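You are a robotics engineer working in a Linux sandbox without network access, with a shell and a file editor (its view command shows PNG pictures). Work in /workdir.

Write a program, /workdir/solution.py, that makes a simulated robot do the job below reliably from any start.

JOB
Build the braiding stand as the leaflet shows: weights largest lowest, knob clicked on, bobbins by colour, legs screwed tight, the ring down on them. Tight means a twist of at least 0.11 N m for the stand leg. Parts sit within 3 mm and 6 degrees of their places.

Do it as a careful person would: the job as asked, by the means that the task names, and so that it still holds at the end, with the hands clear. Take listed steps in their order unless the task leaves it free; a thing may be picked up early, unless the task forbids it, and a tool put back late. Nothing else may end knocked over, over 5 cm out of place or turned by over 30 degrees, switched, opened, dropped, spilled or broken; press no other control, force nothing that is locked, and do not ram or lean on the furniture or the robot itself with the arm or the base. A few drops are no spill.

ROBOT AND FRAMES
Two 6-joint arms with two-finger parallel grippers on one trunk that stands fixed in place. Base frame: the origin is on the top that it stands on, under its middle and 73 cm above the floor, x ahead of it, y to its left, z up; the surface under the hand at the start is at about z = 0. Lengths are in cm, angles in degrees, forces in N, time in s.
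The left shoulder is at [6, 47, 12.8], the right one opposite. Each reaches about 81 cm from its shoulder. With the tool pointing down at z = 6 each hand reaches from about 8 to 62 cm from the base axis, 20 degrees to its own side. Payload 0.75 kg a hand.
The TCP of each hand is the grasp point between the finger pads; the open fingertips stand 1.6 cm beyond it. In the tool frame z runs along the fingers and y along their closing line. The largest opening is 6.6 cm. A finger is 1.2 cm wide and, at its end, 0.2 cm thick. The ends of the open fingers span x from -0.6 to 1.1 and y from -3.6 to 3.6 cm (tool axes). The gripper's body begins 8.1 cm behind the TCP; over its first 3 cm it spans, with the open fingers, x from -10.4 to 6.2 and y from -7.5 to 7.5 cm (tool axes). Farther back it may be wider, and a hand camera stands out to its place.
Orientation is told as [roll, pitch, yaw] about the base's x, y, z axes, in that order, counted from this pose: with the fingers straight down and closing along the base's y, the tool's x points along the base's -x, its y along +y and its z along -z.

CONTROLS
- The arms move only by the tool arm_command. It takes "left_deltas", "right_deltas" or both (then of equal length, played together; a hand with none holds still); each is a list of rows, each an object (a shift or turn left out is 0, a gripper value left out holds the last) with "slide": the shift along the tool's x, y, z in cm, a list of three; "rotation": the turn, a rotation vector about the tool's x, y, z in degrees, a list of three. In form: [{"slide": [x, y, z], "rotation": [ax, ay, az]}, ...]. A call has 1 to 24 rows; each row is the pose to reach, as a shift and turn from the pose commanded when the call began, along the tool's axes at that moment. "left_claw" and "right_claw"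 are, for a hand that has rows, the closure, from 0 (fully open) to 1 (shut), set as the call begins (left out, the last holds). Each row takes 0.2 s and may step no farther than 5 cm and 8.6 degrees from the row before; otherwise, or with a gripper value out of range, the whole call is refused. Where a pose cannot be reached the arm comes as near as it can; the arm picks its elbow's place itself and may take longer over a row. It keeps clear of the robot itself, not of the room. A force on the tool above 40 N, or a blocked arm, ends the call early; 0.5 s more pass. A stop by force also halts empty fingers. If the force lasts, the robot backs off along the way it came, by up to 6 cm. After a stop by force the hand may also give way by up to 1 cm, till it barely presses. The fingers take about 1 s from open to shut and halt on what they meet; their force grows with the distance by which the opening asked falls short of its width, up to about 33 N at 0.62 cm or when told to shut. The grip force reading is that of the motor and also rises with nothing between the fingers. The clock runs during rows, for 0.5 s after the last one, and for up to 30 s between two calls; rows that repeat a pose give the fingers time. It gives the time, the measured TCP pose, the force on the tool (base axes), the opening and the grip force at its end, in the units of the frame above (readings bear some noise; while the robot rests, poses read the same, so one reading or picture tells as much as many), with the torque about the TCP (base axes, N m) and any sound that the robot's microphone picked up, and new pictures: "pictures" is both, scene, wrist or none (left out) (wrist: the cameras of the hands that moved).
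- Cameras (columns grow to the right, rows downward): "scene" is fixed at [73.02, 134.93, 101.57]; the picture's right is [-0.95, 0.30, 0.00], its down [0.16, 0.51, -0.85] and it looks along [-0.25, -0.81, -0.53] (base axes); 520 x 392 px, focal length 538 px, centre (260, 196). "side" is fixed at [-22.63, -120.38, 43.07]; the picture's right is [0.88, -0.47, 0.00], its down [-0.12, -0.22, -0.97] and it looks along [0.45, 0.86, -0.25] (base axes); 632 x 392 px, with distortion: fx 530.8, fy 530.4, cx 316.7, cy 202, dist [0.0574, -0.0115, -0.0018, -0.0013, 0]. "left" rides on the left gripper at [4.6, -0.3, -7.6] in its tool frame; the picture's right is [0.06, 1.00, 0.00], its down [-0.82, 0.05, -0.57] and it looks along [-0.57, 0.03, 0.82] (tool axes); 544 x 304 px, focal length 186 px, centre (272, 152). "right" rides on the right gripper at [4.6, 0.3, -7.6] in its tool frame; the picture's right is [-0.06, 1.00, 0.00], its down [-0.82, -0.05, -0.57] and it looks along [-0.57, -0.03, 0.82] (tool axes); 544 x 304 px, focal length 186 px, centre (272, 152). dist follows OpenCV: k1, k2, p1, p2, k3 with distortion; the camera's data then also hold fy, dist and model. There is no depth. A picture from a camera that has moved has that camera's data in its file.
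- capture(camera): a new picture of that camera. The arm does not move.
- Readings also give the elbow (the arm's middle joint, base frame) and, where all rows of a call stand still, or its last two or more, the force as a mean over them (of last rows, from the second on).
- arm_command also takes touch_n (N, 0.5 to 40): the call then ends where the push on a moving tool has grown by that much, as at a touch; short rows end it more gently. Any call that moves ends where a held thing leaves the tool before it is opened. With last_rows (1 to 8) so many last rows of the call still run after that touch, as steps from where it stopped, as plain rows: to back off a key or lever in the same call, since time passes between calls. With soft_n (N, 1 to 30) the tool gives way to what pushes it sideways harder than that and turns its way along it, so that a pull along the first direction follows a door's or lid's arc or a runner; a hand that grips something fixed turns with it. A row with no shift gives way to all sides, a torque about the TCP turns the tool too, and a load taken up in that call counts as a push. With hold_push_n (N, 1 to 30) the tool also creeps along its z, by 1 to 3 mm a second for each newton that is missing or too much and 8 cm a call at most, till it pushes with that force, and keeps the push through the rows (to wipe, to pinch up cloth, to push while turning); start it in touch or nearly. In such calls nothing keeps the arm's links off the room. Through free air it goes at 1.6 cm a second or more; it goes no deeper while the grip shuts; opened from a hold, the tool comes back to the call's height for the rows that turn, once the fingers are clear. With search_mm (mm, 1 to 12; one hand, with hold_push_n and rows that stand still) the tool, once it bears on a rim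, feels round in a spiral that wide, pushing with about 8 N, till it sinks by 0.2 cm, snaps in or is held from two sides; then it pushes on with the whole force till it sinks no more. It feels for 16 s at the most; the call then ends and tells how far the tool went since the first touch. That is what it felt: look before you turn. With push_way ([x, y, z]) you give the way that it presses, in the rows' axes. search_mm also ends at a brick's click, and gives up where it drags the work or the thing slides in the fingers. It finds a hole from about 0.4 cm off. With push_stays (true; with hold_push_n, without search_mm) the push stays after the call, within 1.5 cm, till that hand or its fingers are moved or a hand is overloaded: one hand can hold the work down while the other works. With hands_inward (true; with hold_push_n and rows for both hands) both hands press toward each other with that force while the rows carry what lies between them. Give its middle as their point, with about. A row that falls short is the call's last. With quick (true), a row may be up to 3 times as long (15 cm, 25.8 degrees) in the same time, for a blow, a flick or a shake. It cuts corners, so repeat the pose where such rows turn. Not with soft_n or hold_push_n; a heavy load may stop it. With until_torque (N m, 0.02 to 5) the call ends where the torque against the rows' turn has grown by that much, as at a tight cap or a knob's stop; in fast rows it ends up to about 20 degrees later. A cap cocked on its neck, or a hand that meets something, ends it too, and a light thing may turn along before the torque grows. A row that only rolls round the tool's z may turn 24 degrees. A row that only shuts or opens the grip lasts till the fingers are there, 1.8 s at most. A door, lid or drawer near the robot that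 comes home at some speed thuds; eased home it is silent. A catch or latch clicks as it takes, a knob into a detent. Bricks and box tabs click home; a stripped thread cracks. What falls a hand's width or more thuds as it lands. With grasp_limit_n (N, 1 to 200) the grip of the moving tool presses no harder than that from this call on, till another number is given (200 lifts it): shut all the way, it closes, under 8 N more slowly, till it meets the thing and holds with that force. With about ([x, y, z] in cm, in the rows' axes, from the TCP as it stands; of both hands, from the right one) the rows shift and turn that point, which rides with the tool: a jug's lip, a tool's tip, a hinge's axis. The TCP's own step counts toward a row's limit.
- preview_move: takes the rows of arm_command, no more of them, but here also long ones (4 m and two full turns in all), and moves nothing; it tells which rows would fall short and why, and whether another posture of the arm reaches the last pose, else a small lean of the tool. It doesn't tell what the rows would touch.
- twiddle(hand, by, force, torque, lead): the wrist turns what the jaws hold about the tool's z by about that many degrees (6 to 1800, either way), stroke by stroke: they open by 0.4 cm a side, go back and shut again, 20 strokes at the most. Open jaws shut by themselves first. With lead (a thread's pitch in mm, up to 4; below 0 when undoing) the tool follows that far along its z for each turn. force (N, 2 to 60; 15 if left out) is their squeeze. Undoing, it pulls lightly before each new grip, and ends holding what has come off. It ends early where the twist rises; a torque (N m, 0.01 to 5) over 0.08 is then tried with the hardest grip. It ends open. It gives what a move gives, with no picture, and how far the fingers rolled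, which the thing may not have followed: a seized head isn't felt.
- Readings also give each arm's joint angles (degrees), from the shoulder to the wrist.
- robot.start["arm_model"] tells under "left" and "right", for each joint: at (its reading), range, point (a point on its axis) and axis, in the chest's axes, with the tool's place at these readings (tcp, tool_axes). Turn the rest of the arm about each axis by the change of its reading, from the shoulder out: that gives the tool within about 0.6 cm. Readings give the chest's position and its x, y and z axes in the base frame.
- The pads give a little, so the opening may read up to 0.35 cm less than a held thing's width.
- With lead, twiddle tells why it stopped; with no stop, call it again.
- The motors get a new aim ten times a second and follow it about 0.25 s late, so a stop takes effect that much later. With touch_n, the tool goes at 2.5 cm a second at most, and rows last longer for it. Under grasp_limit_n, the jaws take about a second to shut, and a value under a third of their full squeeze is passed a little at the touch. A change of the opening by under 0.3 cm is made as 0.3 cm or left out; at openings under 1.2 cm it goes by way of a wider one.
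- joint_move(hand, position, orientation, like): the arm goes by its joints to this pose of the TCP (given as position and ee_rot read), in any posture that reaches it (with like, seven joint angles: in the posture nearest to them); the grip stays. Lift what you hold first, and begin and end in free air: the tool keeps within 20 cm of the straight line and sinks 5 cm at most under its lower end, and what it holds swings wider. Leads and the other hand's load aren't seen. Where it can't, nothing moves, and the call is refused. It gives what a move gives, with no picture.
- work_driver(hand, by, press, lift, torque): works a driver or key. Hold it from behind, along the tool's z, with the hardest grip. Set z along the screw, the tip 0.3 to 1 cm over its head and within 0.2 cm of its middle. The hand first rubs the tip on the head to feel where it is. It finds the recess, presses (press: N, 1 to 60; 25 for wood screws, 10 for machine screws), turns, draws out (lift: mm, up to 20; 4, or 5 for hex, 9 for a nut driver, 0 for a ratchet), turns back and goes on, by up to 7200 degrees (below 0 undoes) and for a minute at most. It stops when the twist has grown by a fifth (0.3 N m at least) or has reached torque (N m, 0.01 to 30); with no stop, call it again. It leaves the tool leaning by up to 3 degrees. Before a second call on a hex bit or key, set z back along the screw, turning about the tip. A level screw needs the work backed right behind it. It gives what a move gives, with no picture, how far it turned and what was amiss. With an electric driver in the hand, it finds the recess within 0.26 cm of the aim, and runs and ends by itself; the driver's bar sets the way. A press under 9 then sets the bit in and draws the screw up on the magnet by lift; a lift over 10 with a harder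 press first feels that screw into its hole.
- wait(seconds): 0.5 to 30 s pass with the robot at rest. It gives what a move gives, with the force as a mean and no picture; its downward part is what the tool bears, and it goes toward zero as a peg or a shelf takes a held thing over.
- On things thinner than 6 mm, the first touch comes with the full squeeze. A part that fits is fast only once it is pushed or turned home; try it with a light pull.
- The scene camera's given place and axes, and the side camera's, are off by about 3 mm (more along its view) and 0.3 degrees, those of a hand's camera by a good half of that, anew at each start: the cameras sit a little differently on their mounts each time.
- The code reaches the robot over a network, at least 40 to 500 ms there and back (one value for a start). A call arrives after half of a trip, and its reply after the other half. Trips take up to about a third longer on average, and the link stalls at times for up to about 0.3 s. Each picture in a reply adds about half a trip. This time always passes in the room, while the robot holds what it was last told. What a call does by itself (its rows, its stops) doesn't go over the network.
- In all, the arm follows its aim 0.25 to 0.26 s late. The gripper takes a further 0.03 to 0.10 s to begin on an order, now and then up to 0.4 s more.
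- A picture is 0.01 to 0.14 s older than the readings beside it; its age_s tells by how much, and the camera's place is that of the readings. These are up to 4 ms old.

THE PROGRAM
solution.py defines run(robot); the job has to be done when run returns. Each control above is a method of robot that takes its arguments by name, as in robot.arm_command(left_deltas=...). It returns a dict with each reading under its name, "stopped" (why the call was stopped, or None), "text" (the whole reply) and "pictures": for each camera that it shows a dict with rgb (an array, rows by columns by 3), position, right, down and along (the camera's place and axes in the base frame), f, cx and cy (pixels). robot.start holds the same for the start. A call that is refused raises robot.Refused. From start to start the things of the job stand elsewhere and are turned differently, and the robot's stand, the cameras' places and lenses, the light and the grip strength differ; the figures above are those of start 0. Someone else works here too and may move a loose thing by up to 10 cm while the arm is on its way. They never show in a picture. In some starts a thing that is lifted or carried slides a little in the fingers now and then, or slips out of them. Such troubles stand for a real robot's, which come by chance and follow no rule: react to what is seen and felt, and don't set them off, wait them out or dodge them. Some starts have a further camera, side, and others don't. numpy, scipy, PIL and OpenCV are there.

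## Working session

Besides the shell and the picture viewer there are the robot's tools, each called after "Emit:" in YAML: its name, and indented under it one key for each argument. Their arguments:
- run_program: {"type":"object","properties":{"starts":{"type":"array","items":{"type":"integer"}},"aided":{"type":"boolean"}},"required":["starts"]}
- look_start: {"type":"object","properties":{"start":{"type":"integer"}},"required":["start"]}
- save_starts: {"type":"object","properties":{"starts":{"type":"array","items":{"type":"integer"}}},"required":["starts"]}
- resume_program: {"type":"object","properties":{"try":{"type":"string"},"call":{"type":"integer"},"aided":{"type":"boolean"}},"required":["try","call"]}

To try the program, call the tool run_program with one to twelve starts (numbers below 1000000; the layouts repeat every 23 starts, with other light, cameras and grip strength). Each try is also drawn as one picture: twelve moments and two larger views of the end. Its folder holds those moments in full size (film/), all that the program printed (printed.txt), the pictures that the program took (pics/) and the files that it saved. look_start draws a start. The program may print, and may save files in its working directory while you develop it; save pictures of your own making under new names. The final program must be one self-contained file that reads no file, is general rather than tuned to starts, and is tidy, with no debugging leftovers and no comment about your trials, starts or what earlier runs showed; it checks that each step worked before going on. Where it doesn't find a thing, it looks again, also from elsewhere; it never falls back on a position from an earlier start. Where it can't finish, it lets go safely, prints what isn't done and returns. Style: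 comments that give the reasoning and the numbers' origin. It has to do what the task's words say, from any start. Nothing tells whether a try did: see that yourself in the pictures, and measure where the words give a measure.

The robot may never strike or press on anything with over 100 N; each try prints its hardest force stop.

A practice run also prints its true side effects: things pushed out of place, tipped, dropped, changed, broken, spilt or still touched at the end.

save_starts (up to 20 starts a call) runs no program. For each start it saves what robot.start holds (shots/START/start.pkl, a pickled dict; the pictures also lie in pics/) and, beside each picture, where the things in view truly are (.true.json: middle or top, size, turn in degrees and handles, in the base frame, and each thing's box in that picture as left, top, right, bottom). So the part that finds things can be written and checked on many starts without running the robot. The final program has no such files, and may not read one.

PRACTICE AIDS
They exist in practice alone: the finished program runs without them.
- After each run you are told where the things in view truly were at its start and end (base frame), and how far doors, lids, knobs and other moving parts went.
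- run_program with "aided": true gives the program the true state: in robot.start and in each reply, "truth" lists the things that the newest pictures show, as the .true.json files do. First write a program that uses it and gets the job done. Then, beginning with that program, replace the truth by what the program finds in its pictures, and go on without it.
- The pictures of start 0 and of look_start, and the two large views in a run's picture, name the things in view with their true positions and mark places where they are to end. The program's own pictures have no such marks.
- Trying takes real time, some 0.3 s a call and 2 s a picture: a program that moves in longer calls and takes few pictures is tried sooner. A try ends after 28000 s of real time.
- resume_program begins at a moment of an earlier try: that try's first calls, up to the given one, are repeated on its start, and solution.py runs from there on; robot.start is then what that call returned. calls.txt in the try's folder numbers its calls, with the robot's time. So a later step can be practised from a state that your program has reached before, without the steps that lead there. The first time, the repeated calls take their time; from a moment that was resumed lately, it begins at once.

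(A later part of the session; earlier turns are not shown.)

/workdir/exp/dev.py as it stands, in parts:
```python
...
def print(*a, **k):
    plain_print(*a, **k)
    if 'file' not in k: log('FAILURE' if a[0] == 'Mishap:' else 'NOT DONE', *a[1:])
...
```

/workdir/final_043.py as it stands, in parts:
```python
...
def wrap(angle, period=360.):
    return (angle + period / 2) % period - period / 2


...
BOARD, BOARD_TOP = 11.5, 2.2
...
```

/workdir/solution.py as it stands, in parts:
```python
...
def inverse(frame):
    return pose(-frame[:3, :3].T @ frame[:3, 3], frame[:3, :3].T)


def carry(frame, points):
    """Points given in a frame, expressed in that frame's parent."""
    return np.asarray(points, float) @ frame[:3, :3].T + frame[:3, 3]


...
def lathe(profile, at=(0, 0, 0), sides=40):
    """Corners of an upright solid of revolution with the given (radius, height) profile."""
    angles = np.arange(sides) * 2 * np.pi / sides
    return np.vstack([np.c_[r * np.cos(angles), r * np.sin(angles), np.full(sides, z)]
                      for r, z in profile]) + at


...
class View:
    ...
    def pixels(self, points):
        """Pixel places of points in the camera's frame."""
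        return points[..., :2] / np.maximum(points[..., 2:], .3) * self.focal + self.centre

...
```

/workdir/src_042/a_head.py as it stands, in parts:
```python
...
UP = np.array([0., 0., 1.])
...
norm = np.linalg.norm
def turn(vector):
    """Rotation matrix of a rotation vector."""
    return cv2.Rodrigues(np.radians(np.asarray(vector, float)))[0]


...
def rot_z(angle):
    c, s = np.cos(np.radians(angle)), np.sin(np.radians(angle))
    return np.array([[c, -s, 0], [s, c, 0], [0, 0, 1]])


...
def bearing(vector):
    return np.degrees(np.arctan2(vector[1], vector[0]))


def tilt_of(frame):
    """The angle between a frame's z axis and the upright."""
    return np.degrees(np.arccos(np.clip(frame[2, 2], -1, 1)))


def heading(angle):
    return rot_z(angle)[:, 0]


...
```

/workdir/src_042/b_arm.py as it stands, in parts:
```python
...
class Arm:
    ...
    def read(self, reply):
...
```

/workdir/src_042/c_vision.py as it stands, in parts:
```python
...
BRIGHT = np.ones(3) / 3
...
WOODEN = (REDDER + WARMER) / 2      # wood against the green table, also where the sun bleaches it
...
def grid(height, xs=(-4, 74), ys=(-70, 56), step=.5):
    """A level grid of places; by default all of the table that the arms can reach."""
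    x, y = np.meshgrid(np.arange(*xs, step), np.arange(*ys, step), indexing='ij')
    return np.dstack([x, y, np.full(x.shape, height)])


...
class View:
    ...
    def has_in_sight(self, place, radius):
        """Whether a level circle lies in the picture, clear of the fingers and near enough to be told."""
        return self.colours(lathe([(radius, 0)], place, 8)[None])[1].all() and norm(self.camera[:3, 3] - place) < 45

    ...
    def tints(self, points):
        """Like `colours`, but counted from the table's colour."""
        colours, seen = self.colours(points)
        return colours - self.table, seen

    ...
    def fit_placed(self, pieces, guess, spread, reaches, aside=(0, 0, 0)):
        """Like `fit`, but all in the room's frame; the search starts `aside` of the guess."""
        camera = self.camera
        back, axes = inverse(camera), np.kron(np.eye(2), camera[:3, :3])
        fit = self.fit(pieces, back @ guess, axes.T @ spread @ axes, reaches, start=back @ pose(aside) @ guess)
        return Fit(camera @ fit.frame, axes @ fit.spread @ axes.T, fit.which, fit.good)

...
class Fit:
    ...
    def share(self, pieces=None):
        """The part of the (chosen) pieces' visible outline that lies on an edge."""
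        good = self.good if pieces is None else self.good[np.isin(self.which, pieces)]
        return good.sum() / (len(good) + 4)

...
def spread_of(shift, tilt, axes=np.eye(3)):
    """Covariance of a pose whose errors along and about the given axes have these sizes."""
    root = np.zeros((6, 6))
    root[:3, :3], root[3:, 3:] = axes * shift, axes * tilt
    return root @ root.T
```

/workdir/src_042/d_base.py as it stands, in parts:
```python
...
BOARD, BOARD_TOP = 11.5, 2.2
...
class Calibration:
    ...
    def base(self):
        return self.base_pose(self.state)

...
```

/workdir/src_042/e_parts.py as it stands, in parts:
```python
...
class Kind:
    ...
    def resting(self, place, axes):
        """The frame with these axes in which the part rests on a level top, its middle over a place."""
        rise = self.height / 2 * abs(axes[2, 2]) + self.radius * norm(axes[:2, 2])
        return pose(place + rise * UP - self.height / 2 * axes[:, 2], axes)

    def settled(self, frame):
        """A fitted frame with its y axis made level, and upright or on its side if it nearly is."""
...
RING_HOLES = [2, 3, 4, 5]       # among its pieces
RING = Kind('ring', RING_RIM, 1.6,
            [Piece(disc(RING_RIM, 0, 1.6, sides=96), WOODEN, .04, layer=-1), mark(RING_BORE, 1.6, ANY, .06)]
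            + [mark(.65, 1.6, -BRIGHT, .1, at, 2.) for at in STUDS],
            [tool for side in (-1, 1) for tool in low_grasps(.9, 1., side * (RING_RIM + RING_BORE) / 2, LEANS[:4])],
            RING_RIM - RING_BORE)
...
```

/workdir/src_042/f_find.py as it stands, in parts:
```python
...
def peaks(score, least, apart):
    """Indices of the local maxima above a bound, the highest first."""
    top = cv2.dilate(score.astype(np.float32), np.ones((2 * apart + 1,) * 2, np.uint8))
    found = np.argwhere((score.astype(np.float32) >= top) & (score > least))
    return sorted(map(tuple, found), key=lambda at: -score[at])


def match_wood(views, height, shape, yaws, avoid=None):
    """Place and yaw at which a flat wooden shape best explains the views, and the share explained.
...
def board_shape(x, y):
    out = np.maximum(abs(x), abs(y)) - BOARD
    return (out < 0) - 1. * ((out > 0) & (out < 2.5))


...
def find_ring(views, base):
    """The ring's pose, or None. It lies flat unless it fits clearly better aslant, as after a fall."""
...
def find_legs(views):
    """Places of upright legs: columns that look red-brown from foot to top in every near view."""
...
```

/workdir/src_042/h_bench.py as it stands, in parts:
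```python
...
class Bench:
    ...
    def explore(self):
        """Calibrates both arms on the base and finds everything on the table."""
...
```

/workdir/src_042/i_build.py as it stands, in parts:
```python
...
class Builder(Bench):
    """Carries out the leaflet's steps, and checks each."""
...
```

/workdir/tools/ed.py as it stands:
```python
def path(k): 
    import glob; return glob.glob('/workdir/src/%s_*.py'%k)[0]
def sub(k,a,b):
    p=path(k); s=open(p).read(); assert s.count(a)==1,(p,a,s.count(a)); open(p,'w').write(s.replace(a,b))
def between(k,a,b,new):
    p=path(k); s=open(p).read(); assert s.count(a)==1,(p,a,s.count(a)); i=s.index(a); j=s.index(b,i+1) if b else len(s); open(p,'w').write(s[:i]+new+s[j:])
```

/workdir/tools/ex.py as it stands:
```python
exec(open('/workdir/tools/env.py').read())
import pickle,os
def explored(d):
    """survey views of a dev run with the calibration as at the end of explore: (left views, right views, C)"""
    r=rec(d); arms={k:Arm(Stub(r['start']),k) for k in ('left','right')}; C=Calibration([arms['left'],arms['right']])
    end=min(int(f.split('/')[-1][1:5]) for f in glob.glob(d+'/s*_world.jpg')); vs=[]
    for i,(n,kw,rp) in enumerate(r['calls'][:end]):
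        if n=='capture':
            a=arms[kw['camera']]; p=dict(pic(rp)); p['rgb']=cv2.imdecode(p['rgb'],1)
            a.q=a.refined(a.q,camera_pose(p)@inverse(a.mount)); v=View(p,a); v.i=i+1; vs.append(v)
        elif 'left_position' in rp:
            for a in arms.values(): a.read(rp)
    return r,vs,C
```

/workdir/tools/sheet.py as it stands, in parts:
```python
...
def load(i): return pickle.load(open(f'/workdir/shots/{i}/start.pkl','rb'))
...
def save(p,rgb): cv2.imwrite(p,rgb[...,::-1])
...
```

```bash
cd /workdir && cat >> tools/ex.py <<'E'
class Replay:
    Refused=RuntimeError
    def __init__(s,r): s.start=r['start']; s.calls=list(r['calls'])
    def __getattr__(s,name):
        def call(**kw):
            n,k,rp=s.calls.pop(0); assert n==name,(n,name); rp=dict(rp)
            if rp.get('pictures'): rp['pictures']={c:{**p,'rgb':cv2.imdecode(p['rgb'],1)} for c,p in rp['pictures'].items()}
            return rp
        return call
def load_run(d):
    r,vs,C=explored(d); f=d+'/state.npy'
    if r['states']: C.state[:]=r['states'][min(r['states'])]['state']
    else:
        if not os.path.exists(f):
            b=Builder(Replay(r)); b.explore(); np.save(f,b.calibration.state)
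        C.state[:]=np.load(f)
    L=[v for v in vs if v.arm.side=='left']; R=[v for v in vs if v.arm.side=='right']
    return L[-11:-5],L,R,C
def ring_truth(start):
    t=open('/workdir/tools/rings.txt').read().split('\n')[start%23].split(); return np.array(t,float)
E
python3 - <<'E'
import json,glob
out=[]
for s in range(23):
    for k in (s,s+23):
        got=None
        for f in glob.glob('/workdir/shots/%d/pics/*.true.json'%k):
            j=json.load(open(f)); j=j if isinstance(j,list) else j.get('things',j)
            for t in j:
                if t['name']=='top ring': got=t
        if got: break
    out.append('%f %f'%tuple(got['middle'][:2]))
open('/workdir/tools/rings.txt','w').write('\n'.join(out)); print(out[5])
E
cat > tools/t83.py <<'E'
exec(open('/workdir/tools/ex.py').read())
W,L,R,C=load_run('runs/045_start189'); print([v.i for v in W])
print(match_wood(W,RING.height,ring_shape,[0],C.base[:3,3]), find_ring(W,C.base))
places=grid(1.6); ims=[]
for v in W:
    t,seen=v.tints(places); im=np.clip((t@WOODEN+.05)/.3,0,1)*255*seen
    ims.append(up(np.uint8(np.dstack([im]*3))[20:130,150:],3))
    for name,at in (('ring',(36,38,1.6)),('bore',(36,33,0)),('table',(36,44,0)),('table2',(46,33,0))):
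        t,s=v.tints(np.array([[at]],float)); print(name,'%.2f %.2f'%(t[0,0]@WOODEN,t[0,0]@BRIGHT) if s[0,0] else '-',end=' | ')
    print()
save('view/a.png',tile(ims,3))
E
python3 tools/t83.py
```

```text
[7, 9, 11, 13, 15, 17]
(array([ 32.5, -64. ,   0. ]), np.float32(0.45863575)) None
ring 0.25 0.31 | bore 0.10 0.14 | table 0.07 0.29 | table2 0.08 0.23 | 
ring 0.18 0.30 | bore 0.10 0.11 | table 0.04 0.31 | table2 0.06 0.22 | 
ring 0.12 0.27 | bore 0.08 0.06 | table 0.05 0.20 | table2 0.08 0.20 | 
ring 0.17 0.32 | bore 0.09 0.15 | table 0.05 0.30 | table2 - | 
ring 0.24 0.23 | bore 0.09 0.10 | table 0.05 0.24 | table2 0.07 0.17 | 
ring - | bore - | table - | table2 0.05 0.19 | Traceback (most recent call last):
  File "<stdin>", line 11, in <module>
KeyError: 'middle'
```

View /workdir/view/a.png

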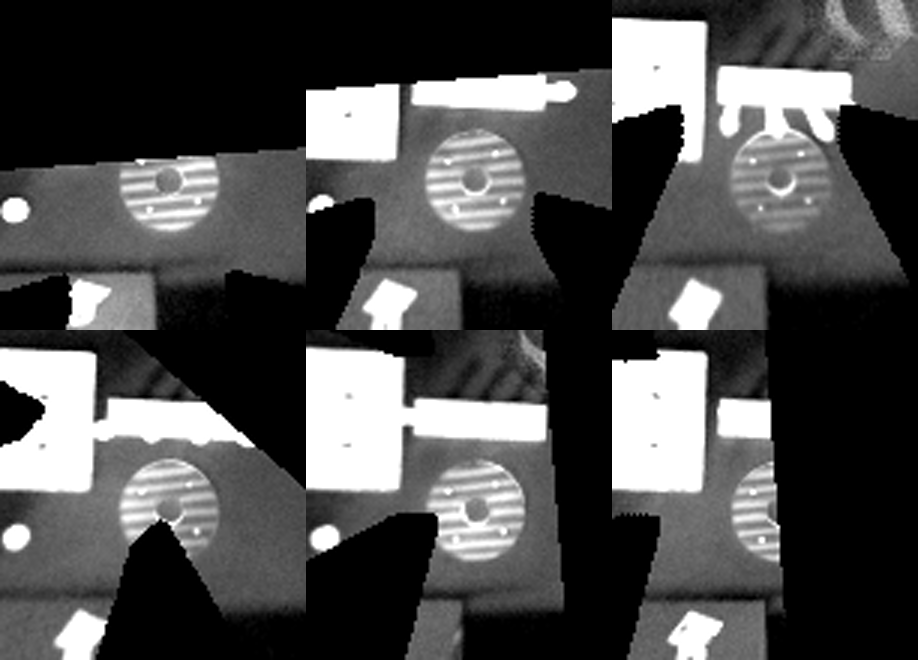

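```bash
cd /workdir && python3 - <<'E'
import json,glob
f=glob.glob('/workdir/shots/5/pics/*.true.json')[0]; print(open(f).read()[:500])
E
python3 - <<'E'
exec(open('tools/ed.py').read())
between('f','def match_wood(','def board_shape(','''def match_wood(views, height, shape, yaws, avoid=None):
    """Each (x, y, yaw) at which a flat wooden shape may lie, with the share that it explains; best first.

    shape(x, y) is 1 on the wood and negative where bare table has to show around it. Warm sunlight
    makes the table itself look half wooden, so several bounds between the two are tried.
    """
    places, patch, scores = grid(height), grid(0, (-20, 20.1), (-20, 20.1)), []
    sights = [view.tints(places) for view in views]
    count = np.maximum(sum(seen for _, seen in sights), np.ones(places.shape[:2]))
    for bound in (.08, .12, .16):
        wood = sum(seen * ((tints @ WOODEN - bound) / .05).clip(-1, 1) for tints, seen in sights) / count
        if avoid is not None:
            wood[norm(places[..., :2] - avoid[:2], axis=2) < BOARD] = 0
        for yaw in yaws:
            x, y, _ = np.moveaxis(patch @ rot_z(yaw), 2, 0)
            scores.append(cv2.filter2D(wood, -1, shape(x, y) / abs(shape(x, y)).sum(), borderType=cv2.BORDER_CONSTANT))
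    best, which = np.max(scores, axis=0), np.argmax(scores, axis=0) % len(yaws)
    return [(np.r_[places[at][:2], yaws[which[at]]], best[at]) for at in peaks(best, .25, 8)]


''')
between('f','def find_ring(','def find_legs(','''def find_ring(views, base):
    """The ring's pose, or None. It lies flat unless it fits clearly better aslant, as after a fall."""
    def attempt(view, place, tilt, yaw):
        hinge = np.cross(UP, heading(bearing(place - base[:3, 3])))     # for leaning on the board
        spread = spread_of((.7, .7, 1), (6, 6, 8)) if tilt else spread_of((.7, .7, .2), (.2, .2, 8))
        fit = view.fit_placed(RING.pieces, RING.resting(place, turn(tilt * hinge) @ rot_z(yaw)), spread, (7, 5, 3, 2))
        credit = .8 * (tilt_of(fit.frame) > 4) if tilt else 1
        return credit * fit.count * fit.share(RING_HOLES), fit.frame

    places = [place for place, _ in match_wood(views, RING.height, ring_shape, [0], base[:3, 3])[:4]]
    found = [attempt(*trial) for trial in product(views, places, (0, 8, 20), range(0, 90, 15))
             if trial[0].has_in_sight(trial[1], 0)]
    worth, frame = max(found, key=lambda item: item[0], default=(0, None))
    return RING.settled(frame) if worth > 20 else None


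''')
E
sed -n '/def find_base/,/raise Failure/p' src/h_bench.py
```

```text
{"time_s": 0.0, "things": [{"name": "braiding stand base", "centre": [20.4, 8.6, 4.1], "size": [23.0, 23.0, 8.2], "yaw": -3.0, "tilt": 0, "foot_top_z": [0.0, 8.2], "box": [269, 191, 397, 275]}, {"name": "largest counterweight", "centre": [8.8, -16.9, 0.6], "size": [4.8, 4.8, 1.2], "yaw": -161.0, "tilt": 0, "foot_top_z": [0.0, 1.2], "box": [384, 171, 402, 184]}, {"name": "large counterweight", "centre": [40.7, 6.6, 0.6], "size": [4.1, 4.1, 1.2], "yaw": -98.0, "tilt": 0, "foot_top_z": [0.0, 1.2], 
    def find_base(self, arm, doubt, known=True):
        """Finds the board from high up, looking first where it was last seen or in the table's middle."""
        x, y = self.base[:2, 3] if known else (30, 4)
        yaw = bearing(np.array([x, y, 0]) - arm.shoulder)
        for shift in ((0, 0), (-8, 0), (0, 12), (0, -12), (10, 0), (0, 26), (0, -26)):
            for view in self.views_of(arm, [(x + shift[0], y + shift[1], yaw)], 44):
                place, score = match_wood([view], BOARD_TOP, board_shape, range(0, 90, 3))
                log('board', place, '%.2f' % score)  #D
                if score < (.35 if known else .6):
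                    continue
                if known:       # the board looks alike at each quarter turn
                    place[2] = self.calibration.state[32] + wrap(place[2] - self.calibration.state[32], 90)
                    self.calibration.loosen(doubt)
                else:
                    self.calibration.set_base(place, doubt)
                start = inverse(view.camera) @ pose((*place[:2], 0), rot_z(place[2]))
                if self.calibration.observe(view, base_pieces(self.seated), start=start):
                    return view
        raise Failure('the base was not found')
```

```bash
cd /workdir && python3 - <<'E'
exec(open('tools/ed.py').read())
sub('f','''    found = [attempt(*trial) for trial in product(views, places, (0, 8, 20), range(0, 90, 15))
             if trial[0].has_in_sight(trial[1], 0)]
''','''    found = [attempt(*start) for start in product(views, places, (0, 8, 20), range(0, 90, 15))]
''')
sub('h','''                place, score = match_wood([view], BOARD_TOP, board_shape, range(0, 90, 3))
''','''                place, score = (match_wood([view], BOARD_TOP, board_shape, range(0, 90, 3)) or [(None, 0)])[0]
''')
import json,glob
out=[]
for s in range(23):
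    got=None
    for k in (s,s+23):
        for f in glob.glob('/workdir/shots/%d/pics/*.true.json'%k):
            for t in json.load(open(f))['things']:
                if t['name']=='top ring': got=t
                if t['name']=='braiding stand base': b=t
    out.append('%f %f %f %f %f %f'%(*got['centre'][:2],got['yaw'],*b['centre'][:2],b['yaw']))
open('/workdir/tools/rings.txt','w').write('\n'.join(out))
E
cat > tools/t84.py <<'E'
exec(open('/workdir/tools/ex.py').read())
OLD={}; exec(open('/workdir/final_043.py').read(),OLD)
ds=[d for d in sorted(glob.glob('runs/0[34]*_start*')) if d[5:8] in ('032','034','040','041','042','045')]
for d in ds[int(sys.argv[1])::2]:
    W,L,R,C=load_run(d); T=ring_truth(int(d.split('start')[1])); t0=time.time()
    m=match_wood(W,RING.height,ring_shape,[0],C.base[:3,3]); k=[i for i,(p,s) in enumerate(m) if norm(p[:2]-T[:2])<2.5]
    f=find_ring(W,C.base); t1=time.time()-t0; o=OLD['match_wood'](W,RING.height,ring_shape,[0],C.base[:3,3])
    s='%s old %.2f%s new rank %s %.2f other %.2f err %s %.1fs |'%(d[5:],o[1],'' if norm(o[0][:2]-T[:2])<2.5 else '!!',k[:1],m[k[0]][1] if k else 0,max([x[1] for i,x in enumerate(m) if i not in k],default=0),
       None if f is None else '%.1f %.0f %.0f'%(norm(f[:2,3]-T[:2]),wrap(bearing(f[:,0])-T[2],90),tilt_of(f)),t1)
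    for v in (L[0],R[0]):
        b=(match_wood([v],BOARD_TOP,board_shape,range(0,90,3)) or [(np.zeros(3),0)])[0]; o=OLD['match_wood']([v],BOARD_TOP,board_shape,range(0,90,3))
        s+=' %.2f>%.2f e%.1f/%.0f'%(o[1],b[1],norm(b[0][:2]-T[3:5]),wrap(b[0][2]-T[5],90))
    print(s,flush=True)
E
(python3 tools/t84.py 0 > /tmp/a0 2>&1 & python3 tools/t84.py 1 > /tmp/a1 2>&1; wait); sort /tmp/a0 /tmp/a1 | cut -c1-140
```

```text
032_start100 old 0.69 new rank [0] 0.77 other 0.35 err 0.5 -1 0 3.3s | 0.77>0.86 e0.3/0 0.86>0.86 e0.5/0
032_start101 old 0.81 new rank [0] 0.88 other 0.28 err 0.1 -0 0 2.2s | 0.85>0.86 e0.0/0 0.89>0.89 e0.0/0
032_start102 old 0.80 new rank [0] 0.86 other 0.42 err 0.1 -1 0 2.4s | 0.83>0.83 e0.4/2 0.91>0.91 e0.8/2
032_start103 old 0.78 new rank [0] 0.86 other 0.30 err 0.9 0 0 2.7s | 0.94>0.95 e0.7/3 0.89>0.90 e0.7/3
032_start104 old 0.79 new rank [0] 0.86 other 0.00 err 0.5 1 0 1.1s | 0.94>0.96 e0.2/-2 0.86>0.87 e0.2/-2
032_start105 old 0.65 new rank [0] 0.65 other 0.38 err 0.5 -0 0 2.3s | 0.85>0.85 e1.0/-1 0.94>0.94 e1.0/-1
032_start106 old 0.69 new rank [0] 0.79 other 0.44 err 0.3 1 0 3.3s | 0.82>0.82 e0.6/-2 0.90>0.92 e0.5/-2
032_start107 old 0.46 new rank [0] 0.46 other 0.00 err 0.3 -0 0 1.0s | 0.95>0.96 e0.7/0 0.89>0.89 e0.7/0
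032_start108 old 0.79 new rank [0] 0.88 other 0.28 err 0.2 -0 0 1.6s | 0.88>0.90 e0.1/5 0.79>0.79 e0.6/5
032_start109 old 0.76 new rank [0] 0.80 other 0.30 err 0.3 -0 0 3.7s | 0.73>0.74 e0.8/-6 0.84>0.86 e0.6/0
032_start110 old 0.81 new rank [0] 0.90 other 0.00 err 0.2 -1 0 1.0s | 0.91>0.92 e0.4/1 0.89>0.89 e0.4/1
032_start111 old 0.76 new rank [0] 0.82 other 0.27 err 0.6 0 0 2.6s | 0.85>0.90 e0.4/0 0.85>0.88 e0.4/0
034_start112 old 0.76 new rank [0] 0.76 other 0.00 err 0.6 0 0 1.0s | 0.93>0.94 e0.6/3 0.87>0.87 e0.1/3
034_start113 old 0.79 new rank [0] 0.89 other 0.26 err 0.9 -0 0 1.7s | 0.84>0.85 e0.7/-1 0.84>0.84 e0.2/-1
034_start114 old 0.75 new rank [0] 0.85 other 0.29 err 0.8 1 0 1.5s | 0.93>0.95 e1.1/0 0.84>0.84 e1.1/0
034_start115 old 0.81 new rank [0] 0.85 other 0.28 err 0.1 -1 0 2.9s | 0.89>0.93 e0.2/-1 0.88>0.90 e0.2/-1
034_start116 old 0.81 new rank [0] 0.89 other 0.00 err 0.3 1 0 1.0s | 0.95>0.97 e0.2/3 0.84>0.84 e0.2/3
034_start117 old 0.76 new rank [0] 0.86 other 0.27 err 0.0 -0 0 2.4s | 0.93>0.96 e0.4/-2 0.85>0.86 e0.4/-2
034_start118 old 0.79 new rank [0] 0.88 other 0.29 err 0.6 -0 0 1.8s | 0.91>0.92 e0.7/2 0.91>0.91 e0.8/2
034_start119 old 0.82 new rank [0] 0.91 other 0.36 err 0.1 -1 0 1.8s | 0.86>0.88 e0.3/2 0.87>0.90 e0.3/2
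034_start120 old 0.82 new rank [0] 0.90 other 0.47 err 0.2 1 0 3.3s | 0.56>0.56 e0.8/3 0.82>0.82 e0.6/3
034_start121 old 0.76 new rank [0] 0.82 other 0.27 err 0.2 0 0 2.0s | 0.96>0.98 e0.5/0 0.87>0.87 e0.5/0
034_start122 old 0.70 new rank [0] 0.75 other 0.28 err 0.6 -0 0 2.3s | 0.86>0.88 e0.4/4 0.83>0.84 e0.4/4
034_start123 old 0.73 new rank [0] 0.87 other 0.36 err 0.4 -1 0 2.5s | 0.80>0.86 e0.3/0 0.88>0.88 e0.5/0
040_start136 old 0.59 new rank [0] 0.59 other 0.00 err 0.6 0 0 1.0s | 0.84>0.84 e0.2/-1 0.84>0.84 e0.2/-1
040_start137 old 0.77 new rank [0] 0.82 other 0.25 err 0.8 1 0 1.5s | 0.94>0.96 e0.7/0 0.81>0.82 e1.1/0
040_start138 old 0.80 new rank [0] 0.87 other 0.28 err 0.2 -1 0 2.1s | 0.91>0.95 e0.2/-1 0.87>0.88 e0.2/-1
040_start139 old 0.78 new rank [0] 0.78 other 0.00 err 0.5 1 0 1.0s | 0.94>0.97 e0.2/3 0.87>0.87 e0.2/3
040_start140 old 0.75 new rank [0] 0.86 other 0.00 err 0.0 -0 0 1.0s | 0.91>0.96 e0.4/-2 0.83>0.86 e0.1/-2
040_start141 old 0.77 new rank [0] 0.89 other 0.29 err 0.6 -0 0 1.7s | 0.91>0.93 e0.7/2 0.91>0.91 e0.8/2
040_start142 old 0.84 new rank [0] 0.91 other 0.35 err 0.2 -1 0 2.6s | 0.85>0.88 e0.3/2 0.88>0.89 e0.3/2
040_start143 old 0.71 new rank [0] 0.81 other 0.46 err 0.1 1 0 3.3s | 0.51>0.56 e0.8/3 0.80>0.81 e0.8/3
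040_start144 old 0.77 new rank [0] 0.84 other 0.28 err 0.3 0 0 1.8s | 0.95>0.98 e0.5/0 0.87>0.88 e0.5/0
040_start145 old 0.79 new rank [0] 0.89 other 0.27 err 0.5 0 0 2.6s | 0.88>0.90 e0.5/4 0.87>0.87 e0.4/4
040_start146 old 0.79 new rank [0] 0.86 other 0.35 err 0.4 -1 0 2.5s | 0.85>0.88 e0.3/0 0.87>0.87 e0.3/0
040_start147 old 0.81 new rank [0] 0.90 other 0.26 err 0.2 -0 0 1.9s | 0.88>0.88 e0.0/0 0.88>0.88 e0.0/0
041_start148 old 0.82 new rank [0] 0.90 other 0.40 err 0.2 -1 0 2.4s | 0.83>0.83 e0.4/2 0.92>0.92 e0.4/2
041_start149 old 0.71 new rank [0] 0.73 other 0.00 err 0.7 0 0 1.0s | 0.92>0.94 e0.7/3 0.89>0.89 e0.2/3
041_start150 old 0.74 new rank [0] 0.85 other 0.27 err 0.5 0 0 1.7s | 0.90>0.95 e0.2/-2 0.86>0.87 e0.2/-2
041_start151 old 0.80 new rank [0] 0.89 other 0.38 err 0.5 -1 0 1.5s | 0.85>0.86 e0.7/-1 0.94>0.94 e0.7/-1
041_start152 old 0.79 new rank [0] 0.88 other 0.42 err 0.4 0 0 3.3s | 0.82>0.82 e0.2/-2 0.90>0.91 e0.2/-2
041_start153 old 0.79 new rank [0] 0.88 other 0.00 err 0.7 -0 0 1.1s | 0.93>0.97 e1.1/0 0.90>0.91 e0.7/0
041_start154 old 0.79 new rank [0] 0.88 other 0.28 err 0.4 -0 0 1.7s | 0.88>0.90 e0.1/-1 0.80>0.80 e0.1/-1
041_start155 old 0.73 new rank [0] 0.84 other 0.31 err 0.4 -0 0 3.6s | 0.71>0.74 e0.8/0 0.84>0.84 e0.8/0
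041_start156 old 0.80 new rank [0] 0.80 other 0.00 err 0.4 -1 0 1.0s | 0.91>0.93 e0.9/1 0.88>0.88 e0.9/1
041_start157 old 0.76 new rank [0] 0.85 other 0.26 err 0.6 0 0 1.5s | 0.85>0.89 e0.4/0 0.83>0.85 e0.4/0
041_start158 old 0.81 new rank [0] 0.90 other 0.00 err 0.5 0 0 1.1s | 0.92>0.94 e0.6/3 0.86>0.88 e0.1/3
041_start159 old 0.73 new rank [0] 0.85 other 0.00 err 0.8 -0 0 0.9s | 0.81>0.85 e0.7/-1 0.82>0.83 e0.2/-1
042_start160 old 0.75 new rank [0] 0.84 other 0.29 err 0.8 1 0 1.6s | 0.93>0.95 e1.1/0 0.84>0.84 e1.1/0
042_start161 old 0.79 new rank [0] 0.88 other 0.28 err 0.1 -1 0 2.0s | 0.90>0.93 e0.5/-1 0.87>0.89 e0.2/-1
042_start162 old 0.83 new rank [0] 0.89 other 0.27 err 0.5 1 0 1.7s | 0.95>0.96 e0.3/3 0.88>0.88 e0.2/3
042_start163 old 0.76 new rank [0] 0.86 other 0.00 err 0.1 -0 0 1.0s | 0.94>0.96 e0.4/-2 0.85>0.86 e0.1/-2
042_start164 old 0.76 new rank [0] 0.87 other 0.29 err 0.5 -0 0 1.8s | 0.91>0.93 e0.7/2 0.91>0.91 e0.7/2
042_start165 old 0.62 new rank [0] 0.62 other 0.33 err 0.3 -1 0 1.7s | 0.84>0.88 e0.6/2 0.88>0.88 e0.6/2
042_start166 old 0.73 new rank [0] 0.82 other 0.46 err 0.4 1 0 2.5s | 0.56>0.56 e0.6/3 0.83>0.83 e0.6/3
042_start167 old 0.78 new rank [0] 0.79 other 0.27 err 0.3 -0 0 1.8s | 0.98>0.98 e0.5/0 0.87>0.87 e0.5/0
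042_start179 old 0.83 new rank [0] 0.86 other 0.00 err 0.2 -1 0 1.0s | 0.91>0.92 e0.4/1 0.89>0.90 e0.4/1
042_start181 old 0.63 new rank [0] 0.83 other 0.00 err 0.7 0 0 1.0s | 0.86>0.93 e0.6/3 0.83>0.88 e0.6/3
042_start202 old 0.56 new rank [0] 0.56 other 0.00 err 0.3 -0 0 1.0s | 0.84>0.84 e0.4/1 0.88>0.89 e0.4/1
042_start204 old 0.79 new rank [0] 0.89 other 0.00 err 0.6 0 0 0.9s | 0.91>0.94 e0.6/3 0.87>0.88 e0.1/3
045_start189 old 0.46!! new rank [0] 0.47 other 0.46 err 0.3 1 0 2.4s | 0.55>0.57 e0.8/3 0.80>0.80 e0.1/3
```

```bash
cd /workdir; cat > tools/t85.py <<'E'
exec(open('/workdir/tools/ex.py').read())
ims=[]
for d in ('032_start107','042_start202','040_start136','042_start165','032_start105','045_start189'):
    W,L,R,C=load_run('runs/'+d); T=ring_truth(int(d.split('start')[1])); v=W[1]
    c=v.pixels(carry(inverse(v.camera),np.r_[T[:2],1.6])).astype(int); im=cv2.getRectSubPix(v.rgb,(150,130),(float(c[0]),float(max(c[1],65))))
    ims.append(up(im,2)); ring=lathe([(4,1.6),(7,1.6)],(*T[:2],0))[None]; out=lathe([(10,0)],(*T[:2],0))[None]; s=d
    for v in W[:4]:
        a,sa=v.tints(ring); b,sb=v.tints(out); s+=' | %.2f %.2f'%(np.median((a@WOODEN)[sa]),np.median((b@WOODEN)[sb]))
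    print(s)
save('view/a.png',tile(ims,3))
E
python3 tools/t85.py
```

```text
032_start107 | 0.16 0.05 | 0.14 0.05 | 0.10 0.06 | 0.16 0.07
042_start202 | 0.24 0.02 | 0.22 0.02 | 0.19 0.03 | 0.14 0.03
040_start136 | 0.15 0.00 | 0.15 0.00 | 0.08 0.01 | 0.09 -0.00
042_start165 | 0.18 0.03 | 0.18 0.02 | 0.08 0.04 | 0.18 0.03
032_start105 | 0.21 0.00 | 0.08 0.00 | 0.12 0.02 | 0.09 0.01
045_start189 | 0.16 0.07 | 0.16 0.07 | 0.10 0.07 | 0.15 0.07
```

View /workdir/view/a.png

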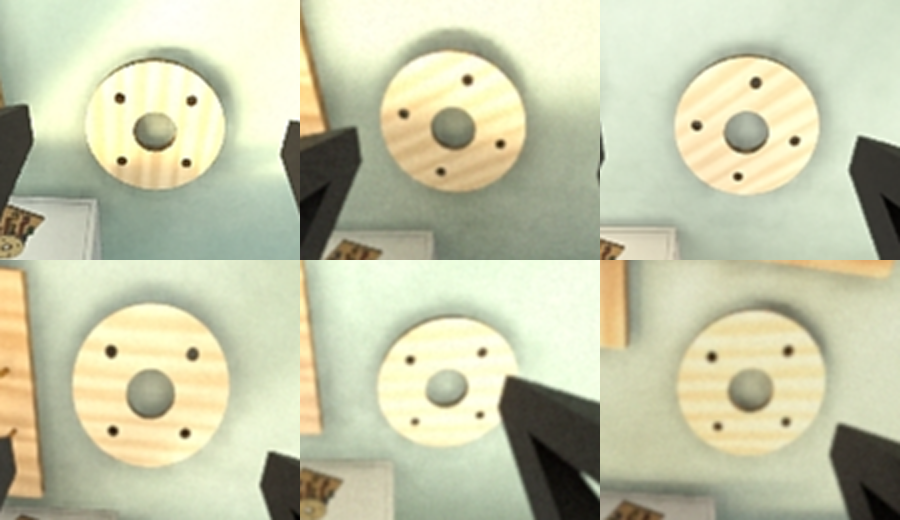

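Emit:
save_starts:
  starts: [189,107,202,136,300,301,302,303,304,305,306,307,308,309,310,311,312,313,314,315]

```text
shots/189: start.pkl, pics/000_scene.true.json, pics/000_right.true.json, pics/000_left.true.json, pics/000_side.true.json
shots/107: start.pkl, pics/000_scene.true.json, pics/000_right.true.json, pics/000_left.true.json, pics/000_side.true.json
shots/202: start.pkl, pics/000_scene.true.json, pics/000_right.true.json, pics/000_left.true.json, pics/000_side.true.json
shots/136: start.pkl, pics/000_scene.true.json, pics/000_right.true.json, pics/000_left.true.json, pics/000_side.true.json
shots/300: start.pkl, pics/000_scene.true.json, pics/000_right.true.json, pics/000_left.true.json, pics/000_side.true.json
shots/301: start.pkl, pics/000_scene.true.json, pics/000_right.true.json, pics/000_left.true.json, pics/000_side.true.json
shots/302: start.pkl, pics/000_scene.true.json, pics/000_right.true.json, pics/000_left.true.json, pics/000_side.true.json
shots/303: start.pkl, pics/000_scene.true.json, pics/000_right.true.json, pics/000_left.true.json, pics/000_side.true.json
shots/304: start.pkl, pics/000_scene.true.json, pics/000_right.true.json, pics/000_left.true.json, pics/000_side.true.json
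shots/305: start.pkl, pics/000_scene.true.json, pics/000_right.true.json, pics/000_left.true.json, pics/000_side.true.json
shots/306: start.pkl, pics/000_scene.true.json, pics/000_right.true.json, pics/000_left.true.json, pics/000_side.true.json
shots/307: start.pkl, pics/000_scene.true.json, pics/000_right.true.json, pics/000_left.true.json, pics/000_side.true.json
shots/308: start.pkl, pics/000_scene.true.json, pics/000_right.true.json, pics/000_left.true.json, pics/000_side.true.json
shots/309: start.pkl, pics/000_scene.true.json, pics/000_right.true.json, pics/000_left.true.json, pics/000_side.true.json
shots/310: start.pkl, pics/000_scene.true.json, pics/000_right.true.json, pics/000_left.true.json, pics/000_side.true.json
shots/311: start.pkl, pics/000_scene.true.json, pics/000_right.true.json, pics/000_left.true.json, pics/000_side.true.json
shots/312: start.pkl, pics/000_scene.true.json, pics/000_right.true.json, pics/000_left.true.json, pics/000_side.true.json
shots/313: start.pkl, pics/000_scene.true.json, pics/000_right.true.json, pics/000_left.true.json, pics/000_side.true.json
shots/314: start.pkl, pics/000_scene.true.json, pics/000_right.true.json, pics/000_left.true.json, pics/000_side.true.json
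shots/315: start.pkl, pics/000_scene.true.json, pics/000_right.true.json, pics/000_left.true.json, pics/000_side.true.json
```

```bash
cd /workdir && wc -l src/*.py solution.py && cat tools/t84.py && grep -n "def match_wood" -A75 src/*.py | head -200
```

```text
   110 src/a_head.py
   282 src/b_arm.py
   286 src/c_vision.py
   107 src/d_base.py
   134 src/e_parts.py
   289 src/f_find.py
   167 src/g_plan.py
   301 src/h_bench.py
   507 src/i_build.py
  2156 solution.py
  4339 total
exec(open('/workdir/tools/ex.py').read())
OLD={}; exec(open('/workdir/final_043.py').read(),OLD)
ds=[d for d in sorted(glob.glob('runs/0[34]*_start*')) if d[5:8] in ('032','034','040','041','042','045')]
for d in ds[int(sys.argv[1])::2]:
    W,L,R,C=load_run(d); T=ring_truth(int(d.split('start')[1])); t0=time.time()
    m=match_wood(W,RING.height,ring_shape,[0],C.base[:3,3]); k=[i for i,(p,s) in enumerate(m) if norm(p[:2]-T[:2])<2.5]
    f=find_ring(W,C.base); t1=time.time()-t0; o=OLD['match_wood'](W,RING.height,ring_shape,[0],C.base[:3,3])
    s='%s old %.2f%s new rank %s %.2f other %.2f err %s %.1fs |'%(d[5:],o[1],'' if norm(o[0][:2]-T[:2])<2.5 else '!!',k[:1],m[k[0]][1] if k else 0,max([x[1] for i,x in enumerate(m) if i not in k],default=0),
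       None if f is None else '%.1f %.0f %.0f'%(norm(f[:2,3]-T[:2]),wrap(bearing(f[:,0])-T[2],90),tilt_of(f)),t1)
    for v in (L[0],R[0]):
        b=(match_wood([v],BOARD_TOP,board_shape,range(0,90,3)) or [(np.zeros(3),0)])[0]; o=OLD['match_wood']([v],BOARD_TOP,board_shape,range(0,90,3))
        s+=' %.2f>%.2f e%.1f/%.0f'%(o[1],b[1],norm(b[0][:2]-T[3:5]),wrap(b[0][2]-T[5],90))
    print(s,flush=True)
src/f_find.py:26:def match_wood(views, height, shape, yaws, avoid=None):
src/f_find.py-27-    """Each (x, y, yaw) at which a flat wooden shape may lie, with the share that it explains; best first.
src/f_find.py-28-
src/f_find.py-29-    shape(x, y) is 1 on the wood and negative where bare table has to show around it. Warm sunlight
src/f_find.py-30-    makes the table itself look half wooden, so several bounds between the two are tried.
src/f_find.py-31-    """
src/f_find.py-32-    places, patch, scores = grid(height), grid(0, (-20, 20.1), (-20, 20.1)), []
src/f_find.py-33-    sights = [view.tints(places) for view in views]
src/f_find.py-34-    count = np.maximum(sum(seen for _, seen in sights), np.ones(places.shape[:2]))
src/f_find.py-35-    for bound in (.08, .12, .16):
src/f_find.py-36-        wood = sum(seen * ((tints @ WOODEN - bound) / .05).clip(-1, 1) for tints, seen in sights) / count
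src/f_find.py-37-        if avoid is not None:
src/f_find.py-38-            wood[norm(places[..., :2] - avoid[:2], axis=2) < BOARD] = 0
src/f_find.py-39-        for yaw in yaws:
src/f_find.py-40-            x, y, _ = np.moveaxis(patch @ rot_z(yaw), 2, 0)
src/f_find.py-41-            scores.append(cv2.filter2D(wood, -1, shape(x, y) / abs(shape(x, y)).sum(), borderType=cv2.BORDER_CONSTANT))
src/f_find.py-42-    best, which = np.max(scores, axis=0), np.argmax(scores, axis=0) % len(yaws)
src/f_find.py-43-    return [(np.r_[places[at][:2], yaws[which[at]]], best[at]) for at in peaks(best, .25, 8)]
src/f_find.py-44-
src/f_find.py-45-
src/f_find.py-46-def board_shape(x, y):
src/f_find.py-47-    out = np.maximum(abs(x), abs(y)) - BOARD
src/f_find.py-48-    return (out < 0) - 1. * ((out > 0) & (out < 2.5))
src/f_find.py-49-
src/f_find.py-50-
src/f_find.py-51-def ring_shape(x, y):
src/f_find.py-52-    r = np.hypot(x, y)
src/f_find.py-53-    return ((r > RING_BORE) & (r < RING.radius)) - 2. * (r < RING_BORE) - 1. * ((r > RING.radius) & (r < 10))
src/f_find.py-54-
src/f_find.py-55-
src/f_find.py-56-def find_ring(views, base):
src/f_find.py-57-    """The ring's pose, or None. It lies flat unless it fits clearly better aslant, as after a fall."""
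src/f_find.py-58-    def attempt(view, place, tilt, yaw):
src/f_find.py-59-        hinge = np.cross(UP, heading(bearing(place - base[:3, 3])))     # for leaning on the board
src/f_find.py-60-        spread = spread_of((.7, .7, 1), (6, 6, 8)) if tilt else spread_of((.7, .7, .2), (.2, .2, 8))
src/f_find.py-61-        fit = view.fit_placed(RING.pieces, RING.resting(place, turn(tilt * hinge) @ rot_z(yaw)), spread, (7, 5, 3, 2))
src/f_find.py-62-        credit = .8 * (tilt_of(fit.frame) > 4) if tilt else 1
src/f_find.py-63-        return credit * fit.count * fit.share(RING_HOLES), fit.frame
src/f_find.py-64-
src/f_find.py-65-    places = [place for place, _ in match_wood(views, RING.height, ring_shape, [0], base[:3, 3])[:4]]
src/f_find.py-66-    found = [attempt(*start) for start in product(views, places, (0, 8, 20), range(0, 90, 15))]
src/f_find.py-67-    worth, frame = max(found, key=lambda item: item[0], default=(0, None))
src/f_find.py-68-    return RING.settled(frame) if worth > 20 else None
src/f_find.py-69-
src/f_find.py-70-
src/f_find.py-71-def find_legs(views):
src/f_find.py-72-    """Places of upright legs: columns that look red-brown from foot to top in every near view."""
src/f_find.py-73-    votes = count = np.zeros(grid(0).shape[:2])
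src/f_find.py-74-    for view in views:
src/f_find.py-75-        for height in (4, 7, 10, 13):
src/f_find.py-76-            tints, seen = view.tints(grid(height))
src/f_find.py-77-            seen &= norm(grid(0) - view.camera[:3, 3], axis=2) < 65
src/f_find.py-78-            votes, count = votes + seen * ramp(tints @ REDDER, .25, .35), count + seen
src/f_find.py-79-    score = blurred(votes / (count + .5), 1.2)
src/f_find.py-80-    return [(grid(0)[at], score[at]) for at in peaks(score, .6, 6)]
src/f_find.py-81-
src/f_find.py-82-
src/f_find.py-83-def stands_free(view, kind, place):
src/f_find.py-84-    """The share of bare table on a line 0.6 cm outside the part's outline."""
src/f_find.py-85-    back = inverse(view.camera) @ pose(place)
src/f_find.py-86-    points, _ = view.outline(back, lathe([(kind.radius + .6, 0), (kind.radius + .6, kind.height)]), 2)
src/f_find.py-87-    pixels = view.pixels(carry(back, points))
src/f_find.py-88-    columns, rows = pixels[view.shows(pixels)].round().astype(int).T
src/f_find.py-89-    return view.bare[rows, columns].sum() / (len(rows) + 1)
src/f_find.py-90-
src/f_find.py-91-
src/f_find.py-92-def kinds_by_colour(view, points):
src/f_find.py-93-    """The kinds of weight or bobbin that the colour at these points allows."""
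src/f_find.py-94-    tints = view.tints(points[None])[0][0]
src/f_find.py-95-    red, warm = tints @ REDDER, tints @ WARMER
src/f_find.py-96-    reddish = red > np.maximum(.3, .65 * warm)
src/f_find.py-97-    glare = (tints @ BRIGHT > .15) | (tints[:, 0] + view.table[0] > np.log(235))
src/f_find.py-98-    brassy = (warm > .25) | glare & (red > .02)
src/f_find.py-99-    for kinds, agree in (([BOBBINS['blue']], warm < -.15), ([BOBBINS['green']], (red < -.04) & (warm > -.05)),
src/f_find.py-100-                         ([BOBBINS['red']], reddish), (WEIGHTS + [BOBBINS['yellow']], brassy)):
src/f_find.py-101-        if agree.mean() > .8:
```

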